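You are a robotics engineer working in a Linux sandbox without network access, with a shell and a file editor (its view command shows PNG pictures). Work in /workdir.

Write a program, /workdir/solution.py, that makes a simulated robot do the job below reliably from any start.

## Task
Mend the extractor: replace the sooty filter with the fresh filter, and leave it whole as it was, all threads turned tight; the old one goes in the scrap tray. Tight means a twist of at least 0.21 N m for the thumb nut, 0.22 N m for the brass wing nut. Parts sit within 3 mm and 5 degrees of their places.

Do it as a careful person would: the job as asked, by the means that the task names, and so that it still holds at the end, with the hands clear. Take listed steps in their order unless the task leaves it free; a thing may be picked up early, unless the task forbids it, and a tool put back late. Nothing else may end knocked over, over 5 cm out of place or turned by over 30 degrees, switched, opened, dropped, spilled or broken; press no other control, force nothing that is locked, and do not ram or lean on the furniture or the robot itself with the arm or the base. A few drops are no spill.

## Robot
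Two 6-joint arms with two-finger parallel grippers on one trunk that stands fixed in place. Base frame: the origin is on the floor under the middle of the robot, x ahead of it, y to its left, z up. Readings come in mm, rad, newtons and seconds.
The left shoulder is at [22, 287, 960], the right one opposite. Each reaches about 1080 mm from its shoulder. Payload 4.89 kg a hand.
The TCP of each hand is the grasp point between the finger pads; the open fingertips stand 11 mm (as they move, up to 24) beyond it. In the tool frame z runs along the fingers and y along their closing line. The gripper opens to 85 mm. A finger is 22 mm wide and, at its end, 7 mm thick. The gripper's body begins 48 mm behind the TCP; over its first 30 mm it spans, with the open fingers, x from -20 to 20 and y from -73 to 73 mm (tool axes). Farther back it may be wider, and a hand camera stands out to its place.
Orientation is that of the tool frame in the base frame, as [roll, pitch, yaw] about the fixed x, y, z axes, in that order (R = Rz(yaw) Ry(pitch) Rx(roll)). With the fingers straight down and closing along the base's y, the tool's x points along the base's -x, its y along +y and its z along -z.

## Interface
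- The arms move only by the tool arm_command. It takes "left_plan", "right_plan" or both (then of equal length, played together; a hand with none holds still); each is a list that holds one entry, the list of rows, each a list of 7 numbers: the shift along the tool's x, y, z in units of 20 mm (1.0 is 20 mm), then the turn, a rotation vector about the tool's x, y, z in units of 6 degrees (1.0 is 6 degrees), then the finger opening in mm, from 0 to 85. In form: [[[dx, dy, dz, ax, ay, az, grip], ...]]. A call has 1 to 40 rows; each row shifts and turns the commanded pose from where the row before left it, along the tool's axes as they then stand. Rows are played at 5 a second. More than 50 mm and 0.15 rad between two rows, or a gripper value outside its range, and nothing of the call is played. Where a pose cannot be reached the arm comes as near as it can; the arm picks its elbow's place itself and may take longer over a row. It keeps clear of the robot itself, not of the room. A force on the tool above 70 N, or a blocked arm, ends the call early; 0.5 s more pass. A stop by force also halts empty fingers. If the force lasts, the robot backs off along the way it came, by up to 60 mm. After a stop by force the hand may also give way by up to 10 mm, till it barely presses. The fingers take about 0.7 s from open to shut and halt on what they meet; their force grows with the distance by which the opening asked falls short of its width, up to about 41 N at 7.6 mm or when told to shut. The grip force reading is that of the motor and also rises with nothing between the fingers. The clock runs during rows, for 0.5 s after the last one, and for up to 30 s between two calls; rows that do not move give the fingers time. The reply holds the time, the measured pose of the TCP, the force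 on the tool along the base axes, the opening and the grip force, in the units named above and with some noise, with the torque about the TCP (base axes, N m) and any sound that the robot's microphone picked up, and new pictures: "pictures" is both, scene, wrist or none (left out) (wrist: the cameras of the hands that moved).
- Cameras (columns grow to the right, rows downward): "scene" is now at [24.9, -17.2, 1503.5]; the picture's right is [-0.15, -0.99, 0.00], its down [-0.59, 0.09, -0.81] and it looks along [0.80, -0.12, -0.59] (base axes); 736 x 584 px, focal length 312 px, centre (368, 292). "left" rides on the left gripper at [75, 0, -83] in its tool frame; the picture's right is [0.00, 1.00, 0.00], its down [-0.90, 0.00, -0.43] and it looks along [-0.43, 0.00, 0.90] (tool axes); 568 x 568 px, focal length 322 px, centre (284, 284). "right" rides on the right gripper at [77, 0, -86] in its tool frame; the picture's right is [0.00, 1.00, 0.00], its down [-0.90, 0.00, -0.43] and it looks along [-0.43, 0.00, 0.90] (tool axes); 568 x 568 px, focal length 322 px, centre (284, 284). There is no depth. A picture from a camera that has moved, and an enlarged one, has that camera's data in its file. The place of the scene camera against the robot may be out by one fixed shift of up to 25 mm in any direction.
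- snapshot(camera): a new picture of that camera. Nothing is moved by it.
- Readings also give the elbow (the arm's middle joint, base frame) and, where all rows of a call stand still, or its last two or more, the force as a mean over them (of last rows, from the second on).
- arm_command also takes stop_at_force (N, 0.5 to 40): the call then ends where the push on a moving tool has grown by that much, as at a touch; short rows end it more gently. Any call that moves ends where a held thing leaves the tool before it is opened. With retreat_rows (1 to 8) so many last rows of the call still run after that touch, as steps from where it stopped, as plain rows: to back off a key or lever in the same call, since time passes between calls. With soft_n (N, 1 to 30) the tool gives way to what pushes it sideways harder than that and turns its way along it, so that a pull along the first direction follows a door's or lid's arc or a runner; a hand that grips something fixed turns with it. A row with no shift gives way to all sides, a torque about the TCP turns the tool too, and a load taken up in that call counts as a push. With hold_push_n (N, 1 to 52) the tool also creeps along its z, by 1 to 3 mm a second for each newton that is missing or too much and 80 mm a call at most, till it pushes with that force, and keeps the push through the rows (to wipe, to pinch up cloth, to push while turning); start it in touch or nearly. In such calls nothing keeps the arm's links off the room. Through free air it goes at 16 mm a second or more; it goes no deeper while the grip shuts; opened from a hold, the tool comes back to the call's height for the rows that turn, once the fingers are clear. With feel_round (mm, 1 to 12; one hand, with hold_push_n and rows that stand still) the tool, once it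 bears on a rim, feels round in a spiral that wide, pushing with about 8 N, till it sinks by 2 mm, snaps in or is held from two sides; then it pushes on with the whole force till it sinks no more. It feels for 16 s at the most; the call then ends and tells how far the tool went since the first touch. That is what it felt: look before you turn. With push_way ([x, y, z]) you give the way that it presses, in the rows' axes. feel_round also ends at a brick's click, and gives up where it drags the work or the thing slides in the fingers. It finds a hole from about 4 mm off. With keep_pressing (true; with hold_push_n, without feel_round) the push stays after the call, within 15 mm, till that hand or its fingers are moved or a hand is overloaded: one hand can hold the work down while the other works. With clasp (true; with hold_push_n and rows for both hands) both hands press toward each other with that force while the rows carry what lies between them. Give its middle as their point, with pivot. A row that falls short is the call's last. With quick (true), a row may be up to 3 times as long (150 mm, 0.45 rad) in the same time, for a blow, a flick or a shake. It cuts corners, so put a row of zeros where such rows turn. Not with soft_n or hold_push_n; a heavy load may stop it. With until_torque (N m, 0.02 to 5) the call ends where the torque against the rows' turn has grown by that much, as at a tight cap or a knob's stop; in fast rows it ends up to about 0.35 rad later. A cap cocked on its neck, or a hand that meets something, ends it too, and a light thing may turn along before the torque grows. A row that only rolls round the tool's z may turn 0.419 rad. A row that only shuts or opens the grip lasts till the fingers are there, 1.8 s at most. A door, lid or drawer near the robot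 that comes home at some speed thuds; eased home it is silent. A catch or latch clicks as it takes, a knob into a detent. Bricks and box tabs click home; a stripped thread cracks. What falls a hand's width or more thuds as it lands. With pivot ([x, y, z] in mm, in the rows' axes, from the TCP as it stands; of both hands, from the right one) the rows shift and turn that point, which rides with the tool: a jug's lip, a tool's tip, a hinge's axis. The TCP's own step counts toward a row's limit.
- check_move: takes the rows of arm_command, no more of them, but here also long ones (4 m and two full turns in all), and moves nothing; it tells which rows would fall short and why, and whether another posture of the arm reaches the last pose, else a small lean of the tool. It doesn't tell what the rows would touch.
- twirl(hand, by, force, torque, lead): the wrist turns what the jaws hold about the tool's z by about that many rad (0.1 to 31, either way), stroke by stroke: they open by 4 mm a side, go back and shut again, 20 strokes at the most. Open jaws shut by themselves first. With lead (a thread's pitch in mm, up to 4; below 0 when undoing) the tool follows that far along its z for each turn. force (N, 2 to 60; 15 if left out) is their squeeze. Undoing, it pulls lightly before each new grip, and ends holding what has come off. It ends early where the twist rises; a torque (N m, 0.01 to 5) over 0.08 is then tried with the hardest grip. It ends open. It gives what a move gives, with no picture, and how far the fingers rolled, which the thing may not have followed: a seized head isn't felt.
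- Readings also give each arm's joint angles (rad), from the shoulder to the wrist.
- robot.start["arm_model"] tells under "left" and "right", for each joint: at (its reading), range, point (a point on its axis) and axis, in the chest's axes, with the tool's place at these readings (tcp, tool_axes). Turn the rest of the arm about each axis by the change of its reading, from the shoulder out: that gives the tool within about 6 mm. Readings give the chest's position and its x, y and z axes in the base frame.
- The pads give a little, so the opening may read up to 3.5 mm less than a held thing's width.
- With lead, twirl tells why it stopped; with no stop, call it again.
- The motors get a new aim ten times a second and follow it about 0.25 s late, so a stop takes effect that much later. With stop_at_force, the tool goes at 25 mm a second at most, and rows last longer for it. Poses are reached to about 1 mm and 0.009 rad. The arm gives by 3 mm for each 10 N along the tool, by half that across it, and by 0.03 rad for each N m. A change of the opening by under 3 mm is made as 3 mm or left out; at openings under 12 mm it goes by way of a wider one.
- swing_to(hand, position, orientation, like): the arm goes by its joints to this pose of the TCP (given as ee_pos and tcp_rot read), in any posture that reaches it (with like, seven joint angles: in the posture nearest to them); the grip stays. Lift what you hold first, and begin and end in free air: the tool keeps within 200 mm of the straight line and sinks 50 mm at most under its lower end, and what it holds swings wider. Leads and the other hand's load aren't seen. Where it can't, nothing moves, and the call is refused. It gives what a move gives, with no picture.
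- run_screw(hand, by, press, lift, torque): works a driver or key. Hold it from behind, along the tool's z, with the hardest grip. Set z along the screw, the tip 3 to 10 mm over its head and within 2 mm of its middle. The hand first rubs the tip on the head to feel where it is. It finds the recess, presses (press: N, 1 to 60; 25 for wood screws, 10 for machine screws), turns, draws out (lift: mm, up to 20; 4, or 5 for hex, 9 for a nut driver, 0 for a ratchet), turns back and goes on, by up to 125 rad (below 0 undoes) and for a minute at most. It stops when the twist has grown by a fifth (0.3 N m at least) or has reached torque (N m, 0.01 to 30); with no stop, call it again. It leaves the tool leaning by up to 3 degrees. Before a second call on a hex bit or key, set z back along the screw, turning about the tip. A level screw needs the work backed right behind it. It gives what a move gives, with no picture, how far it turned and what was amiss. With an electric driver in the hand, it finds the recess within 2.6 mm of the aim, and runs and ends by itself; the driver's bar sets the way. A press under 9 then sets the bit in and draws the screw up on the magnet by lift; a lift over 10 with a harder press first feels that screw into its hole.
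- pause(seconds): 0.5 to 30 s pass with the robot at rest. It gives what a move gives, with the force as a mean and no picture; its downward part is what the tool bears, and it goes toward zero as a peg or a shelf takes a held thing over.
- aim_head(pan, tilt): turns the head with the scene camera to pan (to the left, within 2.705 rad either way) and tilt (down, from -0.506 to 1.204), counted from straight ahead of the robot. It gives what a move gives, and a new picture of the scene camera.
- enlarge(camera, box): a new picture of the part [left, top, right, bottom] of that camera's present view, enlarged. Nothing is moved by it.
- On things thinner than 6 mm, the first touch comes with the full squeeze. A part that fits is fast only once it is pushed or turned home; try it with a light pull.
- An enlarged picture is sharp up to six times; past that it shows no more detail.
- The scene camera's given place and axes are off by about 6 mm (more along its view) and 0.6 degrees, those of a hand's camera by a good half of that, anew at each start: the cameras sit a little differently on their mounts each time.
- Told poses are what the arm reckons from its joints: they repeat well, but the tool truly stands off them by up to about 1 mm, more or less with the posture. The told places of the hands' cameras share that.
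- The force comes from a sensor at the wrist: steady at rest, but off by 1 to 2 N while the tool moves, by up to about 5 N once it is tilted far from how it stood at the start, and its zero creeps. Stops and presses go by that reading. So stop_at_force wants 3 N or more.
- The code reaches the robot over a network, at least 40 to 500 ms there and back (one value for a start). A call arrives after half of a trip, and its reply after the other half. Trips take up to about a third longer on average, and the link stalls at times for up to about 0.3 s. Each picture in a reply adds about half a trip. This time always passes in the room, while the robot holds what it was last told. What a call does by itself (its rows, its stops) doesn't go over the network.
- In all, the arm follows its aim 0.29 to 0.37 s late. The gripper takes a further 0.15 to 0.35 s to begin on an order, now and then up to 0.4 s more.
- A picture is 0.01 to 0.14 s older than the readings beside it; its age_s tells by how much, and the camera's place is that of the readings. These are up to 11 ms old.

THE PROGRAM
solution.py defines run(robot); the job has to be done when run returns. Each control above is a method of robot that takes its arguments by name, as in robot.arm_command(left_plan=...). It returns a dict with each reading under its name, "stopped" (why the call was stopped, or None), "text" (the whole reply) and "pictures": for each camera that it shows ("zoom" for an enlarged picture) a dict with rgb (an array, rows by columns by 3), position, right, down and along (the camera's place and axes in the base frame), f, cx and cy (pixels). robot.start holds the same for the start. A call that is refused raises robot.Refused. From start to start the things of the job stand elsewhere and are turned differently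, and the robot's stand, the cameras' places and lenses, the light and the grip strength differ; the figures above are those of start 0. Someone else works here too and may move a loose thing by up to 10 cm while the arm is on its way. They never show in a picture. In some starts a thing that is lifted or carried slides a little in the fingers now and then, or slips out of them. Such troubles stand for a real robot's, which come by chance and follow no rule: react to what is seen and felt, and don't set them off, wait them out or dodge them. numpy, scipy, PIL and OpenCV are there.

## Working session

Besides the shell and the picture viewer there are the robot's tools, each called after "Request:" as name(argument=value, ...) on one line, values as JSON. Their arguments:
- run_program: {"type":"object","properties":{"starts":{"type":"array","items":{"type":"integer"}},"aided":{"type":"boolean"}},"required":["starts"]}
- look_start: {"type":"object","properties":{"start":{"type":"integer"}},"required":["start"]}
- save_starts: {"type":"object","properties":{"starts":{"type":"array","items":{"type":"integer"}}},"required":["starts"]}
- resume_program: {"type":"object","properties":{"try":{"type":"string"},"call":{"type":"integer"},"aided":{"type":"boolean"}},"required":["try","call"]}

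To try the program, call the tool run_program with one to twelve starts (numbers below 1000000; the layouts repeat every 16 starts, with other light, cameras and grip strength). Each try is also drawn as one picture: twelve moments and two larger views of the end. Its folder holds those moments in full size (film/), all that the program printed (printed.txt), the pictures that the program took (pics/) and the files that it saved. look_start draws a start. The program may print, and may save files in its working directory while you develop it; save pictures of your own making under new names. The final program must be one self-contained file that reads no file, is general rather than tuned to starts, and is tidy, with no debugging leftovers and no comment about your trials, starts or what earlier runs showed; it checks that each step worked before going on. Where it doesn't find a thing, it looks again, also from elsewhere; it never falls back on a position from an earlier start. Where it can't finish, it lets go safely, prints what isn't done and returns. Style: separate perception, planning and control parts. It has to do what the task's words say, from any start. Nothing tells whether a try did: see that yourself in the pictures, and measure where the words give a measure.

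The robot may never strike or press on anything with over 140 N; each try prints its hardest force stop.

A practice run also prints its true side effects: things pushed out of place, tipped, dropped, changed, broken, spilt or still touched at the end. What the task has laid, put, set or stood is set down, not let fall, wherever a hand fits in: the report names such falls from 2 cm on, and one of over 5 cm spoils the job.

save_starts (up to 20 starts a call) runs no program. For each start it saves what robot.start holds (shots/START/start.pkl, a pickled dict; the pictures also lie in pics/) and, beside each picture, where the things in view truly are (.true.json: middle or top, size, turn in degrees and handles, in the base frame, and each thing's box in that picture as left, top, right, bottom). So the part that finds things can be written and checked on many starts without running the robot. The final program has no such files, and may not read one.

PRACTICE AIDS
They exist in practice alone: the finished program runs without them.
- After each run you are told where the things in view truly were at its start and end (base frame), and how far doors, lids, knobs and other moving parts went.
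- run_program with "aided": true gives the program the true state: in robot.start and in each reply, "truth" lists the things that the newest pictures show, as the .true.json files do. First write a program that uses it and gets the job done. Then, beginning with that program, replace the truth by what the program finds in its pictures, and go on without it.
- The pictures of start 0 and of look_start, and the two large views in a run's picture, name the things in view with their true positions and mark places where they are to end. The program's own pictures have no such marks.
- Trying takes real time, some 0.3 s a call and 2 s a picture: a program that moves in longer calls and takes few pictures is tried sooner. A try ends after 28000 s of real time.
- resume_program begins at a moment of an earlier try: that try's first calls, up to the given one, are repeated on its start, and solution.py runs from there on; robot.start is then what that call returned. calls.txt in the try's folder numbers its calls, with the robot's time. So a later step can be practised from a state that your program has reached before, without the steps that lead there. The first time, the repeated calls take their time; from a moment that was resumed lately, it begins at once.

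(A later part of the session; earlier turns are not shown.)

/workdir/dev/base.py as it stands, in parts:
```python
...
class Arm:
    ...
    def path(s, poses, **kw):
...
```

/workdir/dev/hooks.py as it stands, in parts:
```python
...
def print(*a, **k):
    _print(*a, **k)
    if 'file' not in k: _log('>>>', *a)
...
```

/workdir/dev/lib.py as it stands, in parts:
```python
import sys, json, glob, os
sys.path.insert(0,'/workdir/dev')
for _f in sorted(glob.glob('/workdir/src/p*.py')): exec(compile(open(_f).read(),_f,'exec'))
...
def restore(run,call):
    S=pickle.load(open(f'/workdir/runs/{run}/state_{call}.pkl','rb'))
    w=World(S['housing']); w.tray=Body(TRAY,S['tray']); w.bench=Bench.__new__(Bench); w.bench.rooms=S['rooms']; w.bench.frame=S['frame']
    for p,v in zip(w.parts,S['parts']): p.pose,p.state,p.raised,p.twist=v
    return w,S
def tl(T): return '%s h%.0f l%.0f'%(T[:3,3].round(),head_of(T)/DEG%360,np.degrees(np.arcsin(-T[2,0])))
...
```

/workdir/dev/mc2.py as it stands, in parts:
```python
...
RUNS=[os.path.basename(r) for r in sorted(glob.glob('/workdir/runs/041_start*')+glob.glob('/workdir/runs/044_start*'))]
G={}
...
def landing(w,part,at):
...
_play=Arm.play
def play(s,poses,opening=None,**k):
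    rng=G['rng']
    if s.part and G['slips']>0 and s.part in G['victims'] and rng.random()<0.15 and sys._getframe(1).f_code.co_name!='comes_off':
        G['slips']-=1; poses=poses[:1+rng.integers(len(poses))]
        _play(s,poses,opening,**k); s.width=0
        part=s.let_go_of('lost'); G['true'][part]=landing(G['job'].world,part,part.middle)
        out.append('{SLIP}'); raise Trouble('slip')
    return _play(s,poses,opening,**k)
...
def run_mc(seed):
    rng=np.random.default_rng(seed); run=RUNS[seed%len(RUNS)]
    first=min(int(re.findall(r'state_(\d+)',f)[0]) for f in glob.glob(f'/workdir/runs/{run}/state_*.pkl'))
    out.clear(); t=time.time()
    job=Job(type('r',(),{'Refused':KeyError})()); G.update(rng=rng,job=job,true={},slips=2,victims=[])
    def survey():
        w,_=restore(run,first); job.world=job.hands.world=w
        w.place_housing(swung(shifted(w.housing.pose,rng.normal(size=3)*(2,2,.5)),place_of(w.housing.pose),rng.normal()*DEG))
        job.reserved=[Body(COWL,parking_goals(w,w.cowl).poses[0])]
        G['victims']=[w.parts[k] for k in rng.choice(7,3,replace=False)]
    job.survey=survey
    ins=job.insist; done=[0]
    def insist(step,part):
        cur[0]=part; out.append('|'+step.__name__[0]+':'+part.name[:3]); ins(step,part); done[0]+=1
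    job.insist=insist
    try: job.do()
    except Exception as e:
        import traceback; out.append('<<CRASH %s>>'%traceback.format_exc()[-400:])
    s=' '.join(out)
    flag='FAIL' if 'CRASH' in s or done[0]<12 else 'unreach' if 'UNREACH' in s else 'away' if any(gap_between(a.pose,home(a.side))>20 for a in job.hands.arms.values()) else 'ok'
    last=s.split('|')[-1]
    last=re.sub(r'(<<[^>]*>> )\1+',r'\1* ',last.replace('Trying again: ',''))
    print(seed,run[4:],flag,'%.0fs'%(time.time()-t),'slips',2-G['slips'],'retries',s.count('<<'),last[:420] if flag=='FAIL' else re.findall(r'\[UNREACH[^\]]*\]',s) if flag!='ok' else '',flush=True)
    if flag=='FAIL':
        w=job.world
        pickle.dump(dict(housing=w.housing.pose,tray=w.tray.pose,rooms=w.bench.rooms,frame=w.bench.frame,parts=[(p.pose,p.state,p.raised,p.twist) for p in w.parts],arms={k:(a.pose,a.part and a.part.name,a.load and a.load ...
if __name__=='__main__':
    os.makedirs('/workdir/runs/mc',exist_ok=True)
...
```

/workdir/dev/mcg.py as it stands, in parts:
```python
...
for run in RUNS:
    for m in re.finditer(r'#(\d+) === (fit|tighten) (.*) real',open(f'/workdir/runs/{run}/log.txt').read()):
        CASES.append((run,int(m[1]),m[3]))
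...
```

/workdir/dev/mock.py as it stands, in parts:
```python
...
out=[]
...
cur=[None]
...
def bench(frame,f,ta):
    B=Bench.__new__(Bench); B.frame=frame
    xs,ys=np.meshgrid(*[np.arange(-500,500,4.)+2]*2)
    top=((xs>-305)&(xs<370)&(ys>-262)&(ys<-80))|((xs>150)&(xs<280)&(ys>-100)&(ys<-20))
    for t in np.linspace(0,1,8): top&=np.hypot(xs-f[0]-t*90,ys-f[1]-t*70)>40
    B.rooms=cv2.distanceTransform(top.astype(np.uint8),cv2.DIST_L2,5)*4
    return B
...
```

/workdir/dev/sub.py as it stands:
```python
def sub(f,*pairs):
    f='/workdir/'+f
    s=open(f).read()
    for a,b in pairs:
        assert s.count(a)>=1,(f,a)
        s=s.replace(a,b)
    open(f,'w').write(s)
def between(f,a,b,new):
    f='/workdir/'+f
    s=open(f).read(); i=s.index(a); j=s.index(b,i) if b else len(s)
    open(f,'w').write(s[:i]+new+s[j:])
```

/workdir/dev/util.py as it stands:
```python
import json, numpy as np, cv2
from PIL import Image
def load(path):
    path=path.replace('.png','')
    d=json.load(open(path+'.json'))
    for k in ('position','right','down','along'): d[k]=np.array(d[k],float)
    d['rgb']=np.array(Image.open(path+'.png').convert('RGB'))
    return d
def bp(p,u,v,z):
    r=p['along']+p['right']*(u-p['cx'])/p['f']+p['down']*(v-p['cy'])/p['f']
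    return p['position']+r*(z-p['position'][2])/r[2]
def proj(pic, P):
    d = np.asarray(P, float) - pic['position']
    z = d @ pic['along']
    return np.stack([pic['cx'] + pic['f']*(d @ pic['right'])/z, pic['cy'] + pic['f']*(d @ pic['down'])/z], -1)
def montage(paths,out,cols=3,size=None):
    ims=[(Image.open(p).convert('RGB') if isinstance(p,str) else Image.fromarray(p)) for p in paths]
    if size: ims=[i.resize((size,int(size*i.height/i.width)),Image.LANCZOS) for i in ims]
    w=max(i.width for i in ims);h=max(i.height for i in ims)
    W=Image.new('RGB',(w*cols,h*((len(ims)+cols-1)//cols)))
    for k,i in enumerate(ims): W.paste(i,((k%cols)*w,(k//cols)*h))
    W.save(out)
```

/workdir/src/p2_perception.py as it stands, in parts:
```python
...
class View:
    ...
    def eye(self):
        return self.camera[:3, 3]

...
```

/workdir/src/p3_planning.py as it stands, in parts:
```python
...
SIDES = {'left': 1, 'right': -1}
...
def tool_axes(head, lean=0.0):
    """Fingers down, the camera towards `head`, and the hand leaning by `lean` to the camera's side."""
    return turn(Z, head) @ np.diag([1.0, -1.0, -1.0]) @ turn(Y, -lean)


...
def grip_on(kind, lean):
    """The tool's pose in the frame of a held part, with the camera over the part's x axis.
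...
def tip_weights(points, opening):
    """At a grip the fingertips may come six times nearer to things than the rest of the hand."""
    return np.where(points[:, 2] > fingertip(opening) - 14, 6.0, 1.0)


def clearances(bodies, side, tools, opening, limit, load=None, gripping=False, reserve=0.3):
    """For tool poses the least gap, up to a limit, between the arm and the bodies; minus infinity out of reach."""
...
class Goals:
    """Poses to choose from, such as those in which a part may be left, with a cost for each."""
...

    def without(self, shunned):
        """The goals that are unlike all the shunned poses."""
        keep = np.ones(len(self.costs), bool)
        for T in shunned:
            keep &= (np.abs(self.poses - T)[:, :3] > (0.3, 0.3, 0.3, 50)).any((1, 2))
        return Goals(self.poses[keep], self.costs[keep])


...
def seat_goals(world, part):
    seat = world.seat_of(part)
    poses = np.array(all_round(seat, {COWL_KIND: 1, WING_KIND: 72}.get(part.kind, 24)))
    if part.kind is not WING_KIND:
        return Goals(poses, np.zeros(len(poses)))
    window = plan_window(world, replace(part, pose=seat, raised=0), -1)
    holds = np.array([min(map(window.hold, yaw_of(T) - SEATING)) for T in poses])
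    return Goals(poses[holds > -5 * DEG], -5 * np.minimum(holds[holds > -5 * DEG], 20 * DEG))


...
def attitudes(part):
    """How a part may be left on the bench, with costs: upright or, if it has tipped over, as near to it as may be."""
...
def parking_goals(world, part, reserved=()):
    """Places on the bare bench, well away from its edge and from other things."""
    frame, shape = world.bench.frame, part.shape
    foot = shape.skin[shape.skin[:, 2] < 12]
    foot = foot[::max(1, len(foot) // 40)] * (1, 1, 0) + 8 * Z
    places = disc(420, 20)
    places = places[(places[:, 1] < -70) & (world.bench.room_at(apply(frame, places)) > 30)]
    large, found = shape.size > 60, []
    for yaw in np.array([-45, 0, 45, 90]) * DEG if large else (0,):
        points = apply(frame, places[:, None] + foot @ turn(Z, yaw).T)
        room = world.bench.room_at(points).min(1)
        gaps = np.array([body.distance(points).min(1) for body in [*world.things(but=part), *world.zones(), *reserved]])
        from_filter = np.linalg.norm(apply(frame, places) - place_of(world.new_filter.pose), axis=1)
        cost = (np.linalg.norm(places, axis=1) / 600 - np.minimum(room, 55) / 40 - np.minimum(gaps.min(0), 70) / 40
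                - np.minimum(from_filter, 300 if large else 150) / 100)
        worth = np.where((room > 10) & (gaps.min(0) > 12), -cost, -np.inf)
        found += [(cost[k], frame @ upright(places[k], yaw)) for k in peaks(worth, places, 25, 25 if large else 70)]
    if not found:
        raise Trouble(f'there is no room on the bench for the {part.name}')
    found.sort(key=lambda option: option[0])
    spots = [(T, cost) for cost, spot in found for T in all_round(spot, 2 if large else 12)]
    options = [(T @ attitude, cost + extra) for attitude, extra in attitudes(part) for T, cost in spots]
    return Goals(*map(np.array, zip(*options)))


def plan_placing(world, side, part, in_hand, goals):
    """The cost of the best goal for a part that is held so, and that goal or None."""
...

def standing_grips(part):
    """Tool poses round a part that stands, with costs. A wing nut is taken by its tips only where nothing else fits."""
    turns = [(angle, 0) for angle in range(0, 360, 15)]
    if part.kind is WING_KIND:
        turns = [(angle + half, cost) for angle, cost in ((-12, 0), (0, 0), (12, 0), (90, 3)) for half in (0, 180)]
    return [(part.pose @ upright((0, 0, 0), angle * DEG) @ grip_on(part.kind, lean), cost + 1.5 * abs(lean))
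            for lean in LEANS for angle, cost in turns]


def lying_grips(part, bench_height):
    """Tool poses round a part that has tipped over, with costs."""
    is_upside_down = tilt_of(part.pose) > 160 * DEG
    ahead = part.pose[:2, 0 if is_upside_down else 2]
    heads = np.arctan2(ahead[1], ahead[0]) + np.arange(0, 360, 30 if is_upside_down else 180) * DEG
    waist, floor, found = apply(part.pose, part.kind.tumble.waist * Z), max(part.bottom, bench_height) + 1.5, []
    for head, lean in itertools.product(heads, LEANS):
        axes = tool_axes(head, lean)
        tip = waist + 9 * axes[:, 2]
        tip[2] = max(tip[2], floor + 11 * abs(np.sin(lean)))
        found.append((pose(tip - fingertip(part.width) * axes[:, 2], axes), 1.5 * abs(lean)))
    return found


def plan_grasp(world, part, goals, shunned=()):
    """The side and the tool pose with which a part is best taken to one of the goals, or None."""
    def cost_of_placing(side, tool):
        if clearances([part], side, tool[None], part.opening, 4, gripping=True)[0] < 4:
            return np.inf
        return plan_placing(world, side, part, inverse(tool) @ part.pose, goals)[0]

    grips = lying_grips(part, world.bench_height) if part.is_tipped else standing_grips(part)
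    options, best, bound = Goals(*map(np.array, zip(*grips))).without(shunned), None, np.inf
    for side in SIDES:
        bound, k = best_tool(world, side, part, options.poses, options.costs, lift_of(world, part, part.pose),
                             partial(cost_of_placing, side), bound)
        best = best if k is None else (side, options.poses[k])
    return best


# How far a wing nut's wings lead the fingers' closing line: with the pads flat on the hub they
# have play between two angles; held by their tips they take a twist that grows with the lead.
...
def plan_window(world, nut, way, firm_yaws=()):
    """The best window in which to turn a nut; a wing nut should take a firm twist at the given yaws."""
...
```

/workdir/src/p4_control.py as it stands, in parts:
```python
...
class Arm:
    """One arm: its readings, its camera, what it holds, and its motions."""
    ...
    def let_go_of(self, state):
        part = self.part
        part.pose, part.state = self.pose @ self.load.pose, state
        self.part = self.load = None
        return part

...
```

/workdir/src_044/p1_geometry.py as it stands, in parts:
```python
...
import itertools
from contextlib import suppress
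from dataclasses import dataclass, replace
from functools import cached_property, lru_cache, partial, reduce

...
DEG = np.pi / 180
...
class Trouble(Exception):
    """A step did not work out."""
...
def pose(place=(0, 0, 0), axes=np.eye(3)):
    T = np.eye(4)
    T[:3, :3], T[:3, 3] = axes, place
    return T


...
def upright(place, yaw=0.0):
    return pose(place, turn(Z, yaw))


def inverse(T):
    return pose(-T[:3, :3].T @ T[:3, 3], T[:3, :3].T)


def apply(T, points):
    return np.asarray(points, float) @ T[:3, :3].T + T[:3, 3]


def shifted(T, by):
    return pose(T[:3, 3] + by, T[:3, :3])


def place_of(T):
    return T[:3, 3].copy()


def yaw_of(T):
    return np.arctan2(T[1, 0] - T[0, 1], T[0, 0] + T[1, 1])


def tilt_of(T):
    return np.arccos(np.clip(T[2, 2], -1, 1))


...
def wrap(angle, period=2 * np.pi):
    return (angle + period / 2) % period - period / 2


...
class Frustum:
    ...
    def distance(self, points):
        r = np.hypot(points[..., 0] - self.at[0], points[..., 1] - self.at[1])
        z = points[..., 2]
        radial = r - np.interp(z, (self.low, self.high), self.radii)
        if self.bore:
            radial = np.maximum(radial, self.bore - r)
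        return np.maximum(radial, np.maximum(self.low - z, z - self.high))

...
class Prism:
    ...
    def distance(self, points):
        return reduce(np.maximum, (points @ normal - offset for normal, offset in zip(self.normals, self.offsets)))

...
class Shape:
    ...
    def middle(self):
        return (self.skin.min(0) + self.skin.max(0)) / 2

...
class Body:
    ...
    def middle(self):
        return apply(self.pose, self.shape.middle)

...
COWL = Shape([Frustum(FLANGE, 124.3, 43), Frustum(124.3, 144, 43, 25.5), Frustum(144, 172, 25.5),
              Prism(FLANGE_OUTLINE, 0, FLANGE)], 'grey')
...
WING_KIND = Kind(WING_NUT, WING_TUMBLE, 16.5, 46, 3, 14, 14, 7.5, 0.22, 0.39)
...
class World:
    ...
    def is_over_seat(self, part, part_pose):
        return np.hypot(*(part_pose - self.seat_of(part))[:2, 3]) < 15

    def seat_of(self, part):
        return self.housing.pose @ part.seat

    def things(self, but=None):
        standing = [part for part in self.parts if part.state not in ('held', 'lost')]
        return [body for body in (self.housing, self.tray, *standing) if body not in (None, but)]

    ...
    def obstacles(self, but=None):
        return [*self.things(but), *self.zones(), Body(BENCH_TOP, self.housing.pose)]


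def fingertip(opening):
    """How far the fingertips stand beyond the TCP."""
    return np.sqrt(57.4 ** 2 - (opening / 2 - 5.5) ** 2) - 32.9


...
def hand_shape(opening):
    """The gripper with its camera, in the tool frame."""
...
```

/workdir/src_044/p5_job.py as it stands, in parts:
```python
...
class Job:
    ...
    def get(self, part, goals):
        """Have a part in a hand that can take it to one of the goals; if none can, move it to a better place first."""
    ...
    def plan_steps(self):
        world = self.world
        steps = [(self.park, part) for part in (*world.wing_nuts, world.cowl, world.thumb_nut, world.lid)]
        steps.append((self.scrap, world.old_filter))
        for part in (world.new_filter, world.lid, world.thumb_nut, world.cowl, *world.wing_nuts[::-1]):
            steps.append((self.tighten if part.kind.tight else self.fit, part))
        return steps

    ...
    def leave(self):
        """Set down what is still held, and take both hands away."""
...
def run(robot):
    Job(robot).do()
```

```bash
cd /workdir && grep -H -B2 -A3 "slipped out" runs/0{3,4}*_start*/log.txt | grep -v "^runs/042" | grep "slipped\|LOCATED" | cut -c1-200 | head -60; grep -H LOCATED runs/0{3[5-9],41,44}_start*/log.txt | cut -c1-170
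```

```text
runs/034_start1/log.txt:1090.1 #466 >>> Trying again: the cowl slipped out of the fingers.
runs/035_start4/log.txt: 385.3 #205 >>> Trying again: the right wing nut slipped out of the fingers.
runs/035_start4/log.txt:1251.6 #555 >>> Trying again: the left wing nut slipped out of the fingers.
runs/037_start1/log.txt: 293.6 #135 >>> Trying again: the right wing nut slipped out of the fingers.
runs/040_start26/log.txt: 790.8 #328 >>> Trying again: the fresh filter slipped out of the fingers.
runs/040_start26/log.txt- 795.3 #332 LOCATED fresh filter loose p93 [573.3 -90.5 900.4] y0 t0 ab [  -1. -123.   43.] true [ 0.7  1.5 -0.9] tilt 0 0.78 0.45
runs/043_start9/log.txt: 483.5 #216 >>> Trying again: the cowl slipped out of the fingers.
runs/043_start9/log.txt- 487.6 #220 LOCATED cowl loose p64 [457.4 -47.8 900.9] y-47 t0 ab [ -62. -181.   87.] true [-0.4 -1.2 -0.9] tilt 0 0.72 0.33 0.34 0.35
runs/044_start212/log.txt: 486.4 #186 >>> Trying again: the right wing nut slipped out of the fingers.
runs/044_start212/log.txt- 490.2 #190 LOCATED right wing nut fallen p56 [ 853.5 -124.1  907.3] y-39 t89 ab [176. -62.   7.] none 0.26 0.77 0.61 0.50 0.43
runs/044_start212/log.txt:1025.9 #389 >>> Trying again: the lid slipped out of the fingers.
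runs/044_start212/log.txt-1029.7 #393 LOCATED lid loose p102 [ 835.8 -170.5  900.2] y-0 t0 ab [192. -95.   8.] none 0.78 0.43
runs/044_start219/log.txt:1010.5 #378 >>> Trying again: the sooty filter slipped out of the fingers.
runs/044_start219/log.txt-1014.9 #381 LOCATED sooty filter fallen p94 [769.1  33.6 975.6] y-45 t1 ab [  2.  -1. 117.] none
runs/044_start227/log.txt:1553.2 #535 >>> Trying again: the cowl slipped out of the fingers.
runs/044_start227/log.txt-1558.2 #539 LOCATED cowl loose p120 [515.1  30.9 900.2] y-45 t0 ab [-177. -182.   87.] none 0.84 0.34 0.37 0.35
runs/038_start1/log.txt: 886.1 #39 LOCATED right wing nut fallen [ 752.1 -224.4  914.5] y172 t123 true [-0.4  1.7 -1.8] tilt 123
runs/038_start1/log.txt: 928.6 #57 LOCATED right wing nut loose [ 746.1 -328.6  900.2] y16 t0 true [-1.1  0.6 -0.7] tilt 0
runs/038_start1/log.txt:1023.3 #92 LOCATED fresh filter fallen [ 468.7 -147.7  928.3] y50 t90 true [0.2 5.9 0.3] tilt 91
runs/038_start1/log.txt:1077.6 #113 LOCATED fresh filter loose [ 749.5 -279.8  901.8] y-0 t0 none
runs/038_start1/log.txt:1122.5 #130 LOCATED left wing nut loose [ 530.3 -108.   900.5] y9 t0 none
runs/038_start1/log.txt:1158.8 #145 LOCATED thumb nut fallen [ 743.8 -102.8  916.3] y68 t93 none
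runs/039_start16/log.txt: 528.7 #225 LOCATED cowl loose p65 [ 736.8 -327.9  900.8] y47 t0 ab [ 232. -177.   86.] true [ 1.2 -1.1 -0.8] tilt 0 0.65 0.30 0.30 0.34
runs/039_start16/log.txt: 792.5 #312 LOCATED sooty filter fallen p77 [657.  -13.  976.7] y0 t0 ab [-47. -11. 118.] true [ 2.  -2.  -1.2] tilt 0 0.83 0.28
runs/039_start16/log.txt: 858.2 #346 LOCATED fresh filter fallen p87 [656.2 -62.7 976.3] y0 t0 ab [-12. -47. 118.] true [ 0.8  0.7 -0.8] tilt 0 0.82 0.32
runs/039_start16/log.txt: 932.4 #385 LOCATED lid fallen p98 [ 698.3  -38.3 1060.7] y-45 t1 ab [  1.   1. 168.] true [-0.3 -0.7  0.3] tilt 0
runs/039_start16/log.txt:1265.2 #536 LOCATED left wing nut loose p120 [428.5   3.3 899.8] y-5 t0 ab [-218. -161.   10.] true [ 0.5 -0.3 -0.3] tilt 0 0.81 0.30 0.35 0.33 0
runs/039_start18/log.txt: 239.4 #112 LOCATED right wing nut loose p37 [ 757.9 -245.4  899.3] y27 t0 ab [ 290. -104.    9.] true [ 0.1 -0.6  0.2] tilt 0 0.77 0.29 0.32 0.3
runs/039_start18/log.txt: 454.9 #202 LOCATED left wing nut loose p60 [ 610.6 -225.8  900.6] y30 t0 ab [ 172. -194.   10.] true [-0.6 -0.2 -1.1] tilt 0 0.79 0.26 0.25 0.27
runs/039_start18/log.txt: 485.2 #214 LOCATED cowl fallen p63 [627.5  32.1 977.9] y-45 t0 ab [  2.   0. 163.] true [ 0.   0.6 -1.9] tilt 0
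runs/039_start18/log.txt: 719.5 #301 LOCATED lid fallen p75 [640.5 -51.4 973.3] y0 t0 ab [ 70. -50.  81.] true [ 1.5 -0.6  2.7] tilt 0 0.68 0.46
runs/039_start18/log.txt: 808.5 #349 LOCATED fresh filter loose p88 [ 514.5 -143.7  902.2] y-0 t0 ab [  46. -204.   44.] true [-0.5  0.7 -2.7] tilt 0 0.83 0.22
runs/039_start18/log.txt: 884.0 #388 LOCATED lid fallen p101 [629.8  41.  976.8] y0 t0 ab [-4.  8. 84.] none 0.00 0.00 0.00 0.00 0.81 0.57
runs/039_start21/log.txt: 271.7 #124 LOCATED right wing nut fallen p40 [449.  -18.1 912.8] y-161 t124 ab [-197. -157.    7.] true [ 1.  -1.   0.1] tilt 123 0.27 0.30 0.28
runs/039_start21/log.txt: 321.1 #142 LOCATED right wing nut loose p46 [ 594.1 -249.7  900.2] y-73 t0 ab [  77. -225.   11.] true [-1.1 -0.3 -0.7] tilt 0 0.79 0.45 0.33 0.
runs/039_start21/log.txt: 599.4 #251 LOCATED cowl loose p73 [ 698.5 -230.3  900. ] y-11 t0 ab [ 137. -138.   86.] true [ 2.5 -0.7  0. ] tilt 0 0.78 0.36 0.37 0.35
runs/039_start21/log.txt: 819.4 #321 LOCATED lid fallen p81 [ 707.5 -124.   973.9] y0 t0 ab [ 69. -55.  82.] true [ 0.5 -1.   2.1] tilt 0 0.70 0.43
runs/039_start21/log.txt: 877.4 #349 LOCATED sooty filter fallen p88 [697.  -36.8 978. ] y-44 t1 ab [  1.  -1. 121.] true [ 1.3 -0.8 -2.5] tilt 0
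runs/039_start21/log.txt: 937.6 #382 LOCATED fresh filter loose p98 [569.9  97.5 901.3] y0 t0 ab [-184.    6.   44.] true [  12.1 -200.5   -1.8] tilt 0 0.65 0.28
runs/039_start22/log.txt: 565.8 #237 LOCATED cowl loose p68 [429.2 -21.  900.8] y-42 t0 ab [-202. -179.   87.] true [-0.2 -0.  -0.8] tilt 0 0.59 0.38 0.39 0.37
runs/039_start22/log.txt: 758.6 #291 LOCATED thumb nut fallen p72 [ 902.8 -352.9  915. ] y71 t90 ab [364. -72.  15.] none 0.26 0.61 0.24
runs/039_start25/log.txt: 501.0 #203 LOCATED left wing nut fallen p61 [301.6 105.5 908.2] y27 t91 ab [-275. -186.    8.] true [ 0.4 -0.   0.1] tilt 90 0.35 0.50 0.58 0.80
runs/039_start26/log.txt: 510.9 #229 LOCATED cowl fallen p70 [661.9  -0.6 978.4] y-44 t0 ab [  0.  -2. 165.] true [-0.1 -0.9 -2.4] tilt 0
runs/041_start197/log.txt:1462.0 #603 LOCATED right wing nut loose p134 [420.7  83.1 899.6] y48 t0 ab [-282. -111.   11.] none 0.79 0.34 0.37 0.41 0.39
runs/044_start212/log.txt: 490.2 #190 LOCATED right wing nut fallen p56 [ 853.5 -124.1  907.3] y-39 t89 ab [176. -62.   7.] none 0.26 0.77 0.61 0.50 0.43
runs/044_start212/log.txt: 552.4 #210 LOCATED right wing nut loose p63 [ 798.1 -278.4  900. ] y-51 t0 ab [ 241. -201.   10.] none 0.81 0.27 0.24 0.28 0.32
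runs/044_start212/log.txt:1029.7 #393 LOCATED lid loose p102 [ 835.8 -170.5  900.2] y-0 t0 ab [192. -95.   8.] none 0.78 0.43
runs/044_start219/log.txt:1014.9 #381 LOCATED sooty filter fallen p94 [769.1  33.6 975.6] y-45 t1 ab [  2.  -1. 117.] none
runs/044_start223/log.txt: 865.0 #358 LOCATED lid loose p93 [ 550.4 -133.5  898. ] y0 t0 ab [  17. -222.    6.] none 0.12 0.19 0.61 0.41
runs/044_start227/log.txt:1558.2 #539 LOCATED cowl loose p120 [515.1  30.9 900.2] y-45 t0 ab [-177. -182.   87.] none 0.84 0.34 0.37 0.35
```

```bash
cd /workdir && cat > dev/mc3.py <<'EOF'
"""One step with a slip, from saved states"""
import sys
seeds3=eval(sys.argv[1]); sys.argv[1]='[]'
from mc2 import *
import mc2
def states(run):
    found=[]
    for l in open(f'/workdir/runs/{run}/log.txt'):
        m=re.match(r'\s*[\d.]+ #(\d+) === ',l)
        if m: found.append(int(m.group(1)))
    return found
ST={r:states(r) for r in RUNS}; RUNS=[r for r in RUNS if len(ST[r])==12]
def play(s,poses,opening=None,**k):
    rng=G['rng']; fr=sys._getframe(1); who=fr.f_code.co_name
    if who=='follow': who=fr.f_back.f_code.co_name
    if s.part and G['slips']>0 and who!='comes_off' and rng.random()<{'travel':0.7,'pick':0.2}.get(who,0.1):
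        G['slips']-=1; poses=poses[:1+rng.integers(len(poses))]
        mc2._play(s,poses,opening,**k); s.width=0
        part=s.let_go_of('lost'); w=G['job'].world
        if w.is_over_seat(part,part.pose) and part.bottom<w.seat_of(part)[2,3]+part.kind.rise+3: T=shifted(pose(place_of(w.seat_of(part)),part.pose[:3,:3] if not part.is_tipped else np.eye(3)),part.kind.lead*Z); part.raised=part.kind.lead
        else: T=landing(w,part,part.middle)
        G['true'][part]=T
        out.append('{SLIP %s}'%who); raise Trouble('slip')
    return mc2._play(s,poses,opening,**k)
Arm.play=play
def run3(seed):
    rng=np.random.default_rng(seed); run=RUNS[rng.integers(len(RUNS))]; k=rng.integers(12)
    out.clear(); t=time.time()
    job=Job(type('r',(),{'Refused':KeyError})()); G.update(rng=rng,job=job,true={},slips=1)
    w,S=restore(run,ST[run][k]); job.world=job.hands.world=w
    for side,a in job.hands.arms.items(): a.pose=a.aim=S['arms'][side][0]
    if k<2: job.reserved=[Body(COWL,parking_goals(w,w.cowl).poses[0])]
    step,part=job.plan_steps()[k]; cur[0]=part; flag='ok'
    try: job.insist(step,part); job.leave()
    except Trouble: flag='FAIL'
    except Exception as e:
        import traceback; out.append('<<CRASH %s>>'%traceback.format_exc()[-400:]); flag='CRASH'
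    s=' '.join(out)
    if flag=='ok': flag='unreach' if 'UNREACH' in s else 'away' if not all(a.is_home for a in job.hands.arms.values()) else 'ok' if 'SLIP' in s else 'noslip'
    s=s.replace('Trying again: ','').replace('<<slip.>> ','').replace('no hand could take the %s straight to its place.'%part.name,'NH')
    s=re.sub(r'(.{8,}? )\1+',r'\1* ',s+' ')
    print(seed,run[9:],flag,'%.0fs'%(time.time()-t),step.__name__,part.name.replace(' ','_'),s[:300],flush=True)
    if flag in('FAIL','away'):
        pickle.dump(dict(housing=w.housing.pose,tray=w.tray.pose,rooms=w.bench.rooms,frame=w.bench.frame,parts=[(p.pose,p.state,p.raised,p.twist) for p in w.parts],arms={k:(a.pose,a.part and a.part.name,a.load and a.load.pose) for k,a in job.hands.arms.items()}),open(f'/workdir/runs/mc/state_{seed}.pkl','wb'))
if __name__=='__main__':
    for s in seeds3: run3(s)
EOF
cd dev; export OMP_NUM_THREADS=1 OPENBLAS_NUM_THREADS=1; (timeout 560 python mc3.py "range(1000,2000,2)" > /tmp/m1.txt 2>&1 & timeout 560 python mc3.py "range(1001,2000,2)" > /tmp/m2.txt 2>&1; wait); cat /tmp/m1.txt /tmp/m2.txt | awk '{print $3}' | sort | uniq -c; grep -hv " ok \| noslip " /tmp/m1.txt /tmp/m2.txt | sort -k6,6 | cut -c1-250
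```

```text
     16 FAIL
      1 away
     44 noslip
     99 ok
1029 206 FAIL 13s tighten left_wing_nut {SLIP lower} {AT [-83.   0.  98.] t0} <<no hand can turn the left wing nut.>> * 
1039 205 FAIL 5s tighten left_wing_nut {SLIP travel} {AT [-135.  -38.    8.] t90} <<NH>> * {AT [-135.  -38.    8.] t90} 
1080 209 FAIL 7s tighten left_wing_nut {SLIP travel} {AT [-121.    7.    8.] t90} <<NH>> * {AT [-121.    7.    8.] t90} 
1086 215 FAIL 6s tighten left_wing_nut {SLIP travel} {AT [-139.   -6.    8.] t90} <<NH>> * {AT [-139.   -6.    8.] t90} 
1101 198 FAIL 21s tighten left_wing_nut {SLIP move} {AT [-121.  -13.   10.] t0} <<NH>> * {AT [-121.  -13.   10.] t0} 
1114 197 FAIL 2s park left_wing_nut U(l W114 l15) {SLIP travel} {AT [ -42. -133.    8.] t90} <<NH>> * {AT [ -42. -133.    8.] t90} 
1121 198 FAIL 7s park left_wing_nut U(l W114 l15) {SLIP travel} {AT [ -12. -128.    8.] t90} r h165 l0 [ 271 -145] {AT [ 280. -140.    8.] t90} <<NH>> r h195 l0 [ -45 -149] {AT [ -40. -140.    8.] t90} <<NH>> r h165 l-0 * [ 271 -145] {AT [ 280. -140.
1128 209 FAIL 7s tighten left_wing_nut {SLIP travel} {AT [-119.  -19.    8.] t90} <<NH>> * {AT [-119.  -19.    8.] t90} 
1076 202 away 21s park lid {SLIP travel} {AT [-124. -115.    8.] t180} l h165 l55 [-205 -204] {AT [-199. -200.    8.] t0} <<NH>> 
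1007 194 FAIL 3s park right_wing_nut U(r W110 l15) {SLIP travel} {AT [167. -25.   8.] t90} <<NH>> * {AT [167. -25.   8.] t90} 
1056 212 FAIL 7s tighten right_wing_nut {SLIP travel} {AT [ 86. -82.   8.] t90} <<NH>> * {AT [ 86. -82.   8.] t90} 
1077 215 FAIL 19s tighten right_wing_nut {SLIP move} {AT [ 70. -76.  10.] t0} <<NH>> * {AT [ 70. -76.  10.] t0} 
1113 220 FAIL 17s tighten right_wing_nut {SLIP move} {AT [89. 32. 86.] t0} <<no hand can turn the right wing nut.>> * 
1125 209 FAIL 14s tighten right_wing_nut {SLIP travel} {AT [143. -35.   8.] t90} <<NH>> * {AT [143. -35.   8.] t90} 
1052 212 FAIL 19s park thumb_nut U(l W180 l8) {SLIP travel} {AT [-63. -10.  85.] t180} r h195 l48 [ 276 -142] {AT [ 281. -134.   15.] t90} <<NH>> r h195 l8 [216 -82] {AT [220. -74.  15.] t90} <<NH>> r h195 l8 * [ 276 -142] {AT [ 281. -134.   15.] t90
1093 222 FAIL 5s tighten thumb_nut {SLIP move} {AT [44. 15. 85.] t180} <<NH>> * {AT [44. 15. 85.] t180} 
1144 202 FAIL 1s tighten thumb_nut {SLIP travel} {AT [ -4. -62.  90.] t90} <<NH>> * {AT [ -4. -62.  90.] t90} 
```

```bash
cd /workdir && cat > /tmp/fix.py <<'EOF'
import sys; sys.path.insert(0,'/workdir/dev')
from sub import sub, between
sub('src/p1_geometry.py',
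("from contextlib import suppress\n","from contextlib import suppress\nfrom copy import copy\n"),
("""    def things(self, but=None):
""",
"""    def without(self, part):
        world = copy(self)
        world.parts = [other for other in self.parts if other is not part]
        return world

    def things(self, but=None):
"""))
sub('src/p3_planning.py',
("plan_window(world, replace(part, pose=seat, raised=0), -1)","plan_window(world.without(part), replace(part, pose=seat, raised=0), -1)"),
("""    options = [(T @ attitude, cost + extra) for attitude, extra in attitudes(part) for T, cost in spots]
    return Goals(*map(np.array, zip(*options)))
""",
"""    goals = Goals.of((T @ attitude, cost + extra) for attitude, extra in attitudes(part) for T, cost in spots)
    # A part that stays on its side is stood up best with its top towards the robot.
    goals.costs += np.where(np.abs(goals.poses[:, 2, 2]) < 0.2, 1 + goals.poses[:, 0, 2], 0)
    return goals
"""),
("""    def without(self, shunned):
""",
"""    @classmethod
    def of(cls, pairs):
        return cls(*map(np.array, zip(*pairs)))

    def without(self, shunned):
"""))
between('src/p3_planning.py','def standing_grips','    for side in SIDES:\n        bound, k',
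'''def standing_grips(part):
    """Tool poses round a part that stands, with costs."""
    angles = (-12, 0, 12, 168, 180, 192) if part.kind is WING_KIND else range(0, 360, 15)
    return [(part.pose @ upright((0, 0, 0), angle * DEG) @ grip_on(part.kind, lean), 1.5 * abs(lean))
            for lean in LEANS for angle in angles]


def grips_round(part, point, heads, bench_height, depths=(9,)):
    """Tool poses with the fingertips some way past a point of a part, and clear of what it lies on, with costs."""
    floor, found = max(part.bottom, bench_height) + 1.5, []
    for head, lean, depth in itertools.product(heads, LEANS, depths):
        axes = tool_axes(head, lean)
        tip = point + depth * axes[:, 2]
        tip[2] = max(tip[2], floor + 11 * abs(np.sin(lean)))
        found.append((pose(tip - fingertip(part.width) * axes[:, 2], axes), 1.5 * abs(lean)))
    return found


def lying_grips(part, bench_height):
    """Tool poses round a part that has tipped over, with costs."""
    is_upside_down = tilt_of(part.pose) > 160 * DEG
    ahead = part.pose[:2, 0 if is_upside_down else 2]
    heads = np.arctan2(ahead[1], ahead[0]) + np.arange(0, 360, 30 if is_upside_down else 180) * DEG
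    return grips_round(part, apply(part.pose, part.kind.tumble.waist * Z), heads, bench_height)


def makeshift_grips(part, bench_height):
    """Tool poses that pinch a small part anyhow, also with one corner of the pads alone, with costs."""
    return [(shifted(tool, aside * tool[:3, 0] * (1, 1, 0)), cost + abs(aside) / 5) for aside in (0, -7, 7)
            for tool, cost in grips_round(part, part.middle, np.arange(0, 360, 15) * DEG, bench_height)]


def plan_grasp(world, part, goals, shunned=(), makeshift=False):
    """The side and the tool pose with which a part is best taken to one of the goals, or None."""
    def cost_of_placing(side, tool):
        if clearances([part], side, tool[None], part.opening, 4, gripping=True)[0] < 4:
            return np.inf
        return plan_placing(world, side, part, inverse(tool) @ part.pose, goals)[0]

    grips = (makeshift_grips(part, world.bench_height) if makeshift else
             lying_grips(part, world.bench_height) if part.is_tipped else standing_grips(part))
    options, best, bound = Goals.of(grips).without(shunned), None, np.inf
''')
EOF
cp -r src src_045b; python /tmp/fix.py; cat > /tmp/t.py <<'EOF'
import sys; sys.path.insert(0,'/workdir/dev')
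from lib import *
import time
for seed in (1039,1080,1086,1101,1114,1128,1007,1056,1077,1125,1093,1144):
    w,S=restore('mc',seed)
    part=[p for p in w.parts if p.state=='fallen'] or [p for p in w.parts if p.state=='loose' and w.housing.distance(p.middle[None])[0]<30]
    part=part[0]
    goals=Goals.of((pose(place_of(T))@pose(axes=T[:3,:3]),c) for T,c in zip(parking_goals(w,part,[Body(part.shape,part.pose)]).poses,parking_goals(w,part,[Body(part.shape,part.pose)]).costs))
    t=time.time(); r=plan_grasp(w,part,goals,makeshift=True)
    print(seed,part.name,place_of(w.housing.pose).round(),apply(inverse(w.housing.pose),part.middle).round(),r and (r[0],tl(r[1])),'%.1f'%(time.time()-t))
EOF
python /tmp/t.py
```

```text
Traceback (most recent call last):
  File "/tmp/t.py", line 7, in <module>
    part=part[0]
         ~~~~^^^
IndexError: list index out of range
```

```bash
cd /workdir && cat > /tmp/t.py <<'EOF'
import sys; sys.path.insert(0,'/workdir/dev')
from lib import *
import time
for seed in (1039,1080,1086,1101,1114,1128,1007,1056,1077,1125,1093,1144):
    w,S=restore('mc',seed)
    part=[p for p in w.parts if p.state in('fallen','lost')]
    if not part: print(seed,[p.state for p in w.parts]); continue
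    part=part[0]; part.state='fallen'
    goals=parking_goals(w,part,[Body(part.shape,part.pose)])
    t=time.time(); r=plan_grasp(w,part,goals,makeshift=True)
    print(seed,part.name,place_of(w.housing.pose).round(),apply(inverse(w.housing.pose),part.middle).round(),'t%.0f'%(tilt_of(part.pose)/DEG),r and (r[0],tl(r[1])),'%.1f'%(time.time()-t))
EOF
python /tmp/t.py
```

```text
1039 left wing nut [628. -40. 900.] [-135.  -38.    8.] t90 ('left', '[505.  28. 925.] h135 l-0') 1.8
1080 left wing nut [698.  34. 900.] [-121.    7.    8.] t90 None 1.7
1086 left wing nut [766. 103. 899.] [-139.   -6.    8.] t90 ('left', '[664. 197. 924.] h135 l-0') 1.9
1101 left wing nut [697. -38. 901.] [-121.  -13.   10.] t0 None 1.7
1114 left wing nut [698. -38. 899.] [ -42. -133.    8.] t90 None 1.5
1128 left wing nut [698.  34. 900.] [-119.  -19.    8.] t90 None 1.6
1007 right wing nut [629.  32. 900.] [167. -25.   8.] t90 ('right', '[ 729. -104.  925.] h285 l-0') 2.9
1056 right wing nut [769.  32. 900.] [ 86. -82.   8.] t90 ('right', '[767. -90. 927.] h45 l-20') 2.2
1077 right wing nut [768. 103. 899.] [ 70. -76.  10.] t0 None 1.4
1125 right wing nut [698.  33. 900.] [143. -35.   8.] t90 ('right', '[775. -93. 924.] h135 l-0') 2.6
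1093 thumb nut [734.  69. 900.] [44. 15. 85.] t180 None 1.5
1144 thumb nut [663.  -2. 900.] [ -4. -62.  90.] t90 ('left', '[ 615.  -45. 1005.] h240 l8') 3.0
```

```bash
cd /workdir && cat > /tmp/t2.py <<'EOF'
import sys; sys.path.insert(0,'/workdir/dev')
from lib import *
import time
for seed in (1080,1101,1114,1128,1077,1093):
    w,S=restore('mc',seed)
    part=[p for p in w.parts if p.state in('fallen','lost')][0]; part.state='fallen'
    goals=parking_goals(w,part,[Body(part.shape,part.pose)])
    G=Goals.of(makeshift_grips(part,w.bench_height))
    print(seed,part.name,place_of(w.housing.pose).round(),apply(inverse(w.housing.pose),part.middle).round(),'t%.0f'%(tilt_of(part.pose)/DEG),part.opening,'filter',apply(inverse(w.housing.pose),w.new_filter.middle).round(),w.cowl.state)
    for side in SIDES:
        t=time.time()
        g=clearances(w.obstacles(but=part),side,G.poses,part.opening,12,gripping=True)
        g2=clearances(w.obstacles(but=part),side,G.poses,round(part.width),12,gripping=True)
        own=clearances([part],side,G.poses,part.opening,4,gripping=True)
        ok=(g>=4)&(g2>=4)
        print('  ',side,np.isfinite(g).sum(),ok.sum(),(ok&(own>=4)).sum(),'best %.1f'%np.minimum(g,g2).max(),[tl(T).split(']')[1] for T in G.poses[ok&(own>=4)][:6]],'%.1f'%(time.time()-t))
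EOF
python /tmp/t2.py
```

```text
1080 left wing nut [698.  34. 900.] [-121.    7.    8.] t90 60 filter [ -0.  -1. 120.] seated
   left 666 0 0 best 2.1 [] 0.5
   right 555 0 0 best 2.1 [] 0.4
1101 left wing nut [697. -38. 901.] [-121.  -13.   10.] t0 46 filter [ -1.   1. 118.] seated
   left 635 0 0 best 1.3 [] 0.4
   right 618 0 0 best 1.3 [] 0.4
1114 left wing nut [698. -38. 899.] [ -42. -133.    8.] t90 60 filter [ -48. -177.   42.] seated
   left 599 0 0 best 3.4 [] 0.4
   right 662 0 0 best 3.4 [] 0.5
1128 left wing nut [698.  34. 900.] [-119.  -19.    8.] t90 60 filter [ -0.  -1. 120.] seated
   left 664 0 0 best -0.2 [] 0.5
   right 580 0 0 best -0.2 [] 0.3
1077 right wing nut [768. 103. 899.] [ 70. -76.  10.] t0 46 filter [  0.  -0. 119.] seated
   left 483 5 5 best 9.0 [' h45 l-30', ' h45 l-42', ' h45 l-55', ' h45 l-63', ' h225 l30'] 0.3
   right 483 7 7 best 9.0 [' h45 l-20', ' h45 l-30', ' h45 l-42', ' h45 l-55', ' h225 l15', ' h225 l22'] 0.3
1093 thumb nut [734.  69. 900.] [44. 15. 85.] t180 54 filter [  0.   1. 119.] loose
   left 473 0 0 best 2.4 [] 0.3
   right 388 8 8 best 11.9 [' h120 l-20', ' h120 l-30', ' h120 l-42', ' h120 l-55', ' h120 l-63', ' h300 l15'] 0.3
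```

```bash
cd /workdir && cat > /tmp/t3.py <<'EOF'
import sys; sys.path.insert(0,'/workdir/dev')
from lib import *
import lib
for seed in (1080,1101,1128,1114):
    w,S=restore('mc',seed)
    part=[p for p in w.parts if p.state in('fallen','lost')][0]; part.state='fallen'
    print(seed,apply(inverse(w.housing.pose),part.middle).round(),'tray',apply(inverse(w.housing.pose),w.tray.middle).round(),round(wrap(yaw_of(w.tray.pose)-yaw_of(w.housing.pose))/DEG))
    G=Goals.of(makeshift_grips(part,w.bench_height))
    g=np.minimum(*[clearances(w.obstacles(but=part),'left',G.poses,o,12,gripping=True) for o in (part.opening,round(part.width))])
    for k in np.argsort(-g)[:4]:
        T=G.poses[k]; res=[]
        for o in (part.opening,round(part.width)):
            P=hand_shape(o).skin; W=tip_weights(P,o)
            for b in w.obstacles(but=part):
                d=b.distance(apply(T,P))*W
                if d.min()<5: res.append((o,'housing' if b is w.housing else 'tray' if b is w.tray else getattr(b,'name','?'),round(d.min(),1),P[d.argmin()].round().tolist()))
        print('   ',tl(T),k//240,'%.1f'%g[k],res)
EOF
python /tmp/t3.py
```

```text
1080 [-121.    7.    8.] tray [-214.    2.   15.] 0
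    [612. 129. 924.] h135 l-0 2 2.1 [(60, 'housing', np.float64(2.1), [-19.0, 46.0, -23.0]), (60, 'cowl', np.float64(3.1), [-30.0, 0.0, -60.0]), (36, 'housing', np.float64(2.1), [-20.0, 33.0, -17.0]), (36, 'cowl', np.float64(3.1), [-30.0, 0.0, -60.0])]
    [616. 126. 926.] h135 l8 0 -2.1 [(60, 'housing', np.float64(-0.3), [-19.0, 34.0, -17.0]), (60, 'sooty filter', np.float64(-2.1), [87.0, 15.0, -73.0]), (36, 'housing', np.float64(-0.8), [-20.0, 21.0, -14.0]), (36, 'sooty filter', np.float64(-2.1), [87.0, 15.0, -73.0])]
    [611. 131. 926.] h135 l8 2 -2.1 [(60, 'sooty filter', np.float64(-2.1), [87.0, 15.0, -73.0]), (36, 'sooty filter', np.float64(-2.1), [87.0, 15.0, -73.0])]
    [607. 130. 927.] h330 l-20 1 -2.7 [(60, 'housing', np.float64(-1.9), [11.0, 38.0, 19.0]), (60, 'tray', np.float64(1.2), [-11.0, -44.0, -7.0]), (60, 'sooty filter', np.float64(-2.7), [-53.0, 0.0, -75.0]), (36, 'housing', np.float64(4.9), [20.0, 33.0, -17.0]), (36, 'tray', np.float64(4.3), [-11.0, -32.0, -11.0]), (36, 'sooty filter', np.float64(-2.7), [-53.0, 0.0, -75.0])]
1101 [-121.  -13.   10.] tray [-215.   -0.   16.] 0
    [598.  44. 927.] h135 l-0 2 1.3 [(46, 'housing', np.float64(1.3), [-20.0, -39.0, -19.0]), (16, 'housing', np.float64(1.3), [-20.0, -22.0, -14.0])]
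    [596.  45. 928.] h135 l8 2 -1.5 [(46, 'sooty filter', np.float64(-1.5), [82.0, -15.0, -72.0]), (16, 'sooty filter', np.float64(-1.5), [82.0, -15.0, -72.0])]
    [601.  40. 928.] h135 l8 0 -1.9 [(46, 'housing', np.float64(-1.2), [-20.0, -26.0, -15.0]), (46, 'sooty filter', np.float64(-1.9), [82.0, -15.0, -72.0]), (16, 'housing', np.float64(-1.4), [-20.0, -9.0, -14.0]), (16, 'sooty filter', np.float64(-1.9), [82.0, -15.0, -72.0])]
    [593.  44. 929.] h150 l15 2 -2.7 [(46, 'housing', np.float64(0.7), [-20.0, -39.0, -19.0]), (46, 'sooty filter', np.float64(-2.7), [75.0, 15.0, -75.0]), (16, 'housing', np.float64(3.8), [-20.0, -22.0, -14.0]), (16, 'sooty filter', np.float64(-2.7), [75.0, 15.0, -75.0])]
1128 [-119.  -19.    8.] tray [-214.    2.   15.] 0
    [595. 109. 924.] h135 l-0 2 -0.2 [(60, 'housing', np.float64(-0.2), [-19.0, 46.0, -23.0]), (60, 'cowl', np.float64(3.1), [-30.0, 30.0, -60.0]), (36, 'housing', np.float64(-0.1), [-20.0, 33.0, -17.0]), (36, 'cowl', np.float64(3.1), [-30.0, 30.0, -60.0])]
    [594. 110. 926.] h135 l8 2 -1.0 [(60, 'housing', np.float64(4.4), [-19.0, 34.0, -17.0]), (60, 'sooty filter', np.float64(-1.0), [85.0, -4.0, -70.0]), (36, 'housing', np.float64(3.9), [-20.0, 21.0, -14.0]), (36, 'sooty filter', np.float64(-1.0), [85.0, -4.0, -70.0])]
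    [599. 106. 926.] h135 l8 0 -3.0 [(60, 'housing', np.float64(-2.6), [-19.0, 34.0, -17.0]), (60, 'sooty filter', np.float64(-1.0), [85.0, -4.0, -70.0]), (36, 'housing', np.float64(-3.0), [-20.0, 21.0, -14.0]), (36, 'sooty filter', np.float64(-1.0), [85.0, -4.0, -70.0])]
    [597. 107. 926.] h135 l15 0 -3.6 [(60, 'housing', np.float64(1.7), [-19.0, 34.0, -17.0]), (60, 'sooty filter', np.float64(-2.8), [85.0, 4.0, -70.0]), (36, 'housing', np.float64(-3.6), [-11.0, 26.0, 23.0]), (36, 'sooty filter', np.float64(-2.8), [85.0, 4.0, -70.0])]
1114 [ -42. -133.    8.] tray [-180.    4.   16.] 2
    [579. -95. 925.] h60 l8 2 3.4 [(60, 'cowl', np.float64(3.4), [85.0, 15.0, -70.0]), (60, 'fresh filter', np.float64(4.5), [-30.0, -30.0, -60.0]), (36, 'cowl', np.float64(3.4), [85.0, 15.0, -70.0]), (36, 'fresh filter', np.float64(4.3), [-20.0, -21.0, -14.0])]
    [577. -91. 926.] h255 l-20 1 -0.3 [(60, 'housing', np.float64(-0.3), [-14.0, -66.0, -56.0]), (36, 'housing', np.float64(0.7), [-14.0, -62.0, -55.0]), (36, 'fresh filter', np.float64(-0.3), [11.0, 26.0, 23.0])]
    [579. -97. 924.] h225 l-0 1 -0.4 [(60, 'fresh filter', np.float64(-0.4), [30.0, -13.0, -60.0]), (36, 'fresh filter', np.float64(-0.4), [30.0, -13.0, -60.0])]
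    [581. -99. 924.] h210 l-0 1 -0.4 [(60, 'fresh filter', np.float64(-0.4), [30.0, -20.0, -60.0]), (36, 'fresh filter', np.float64(-0.4), [30.0, -20.0, -60.0])]
```

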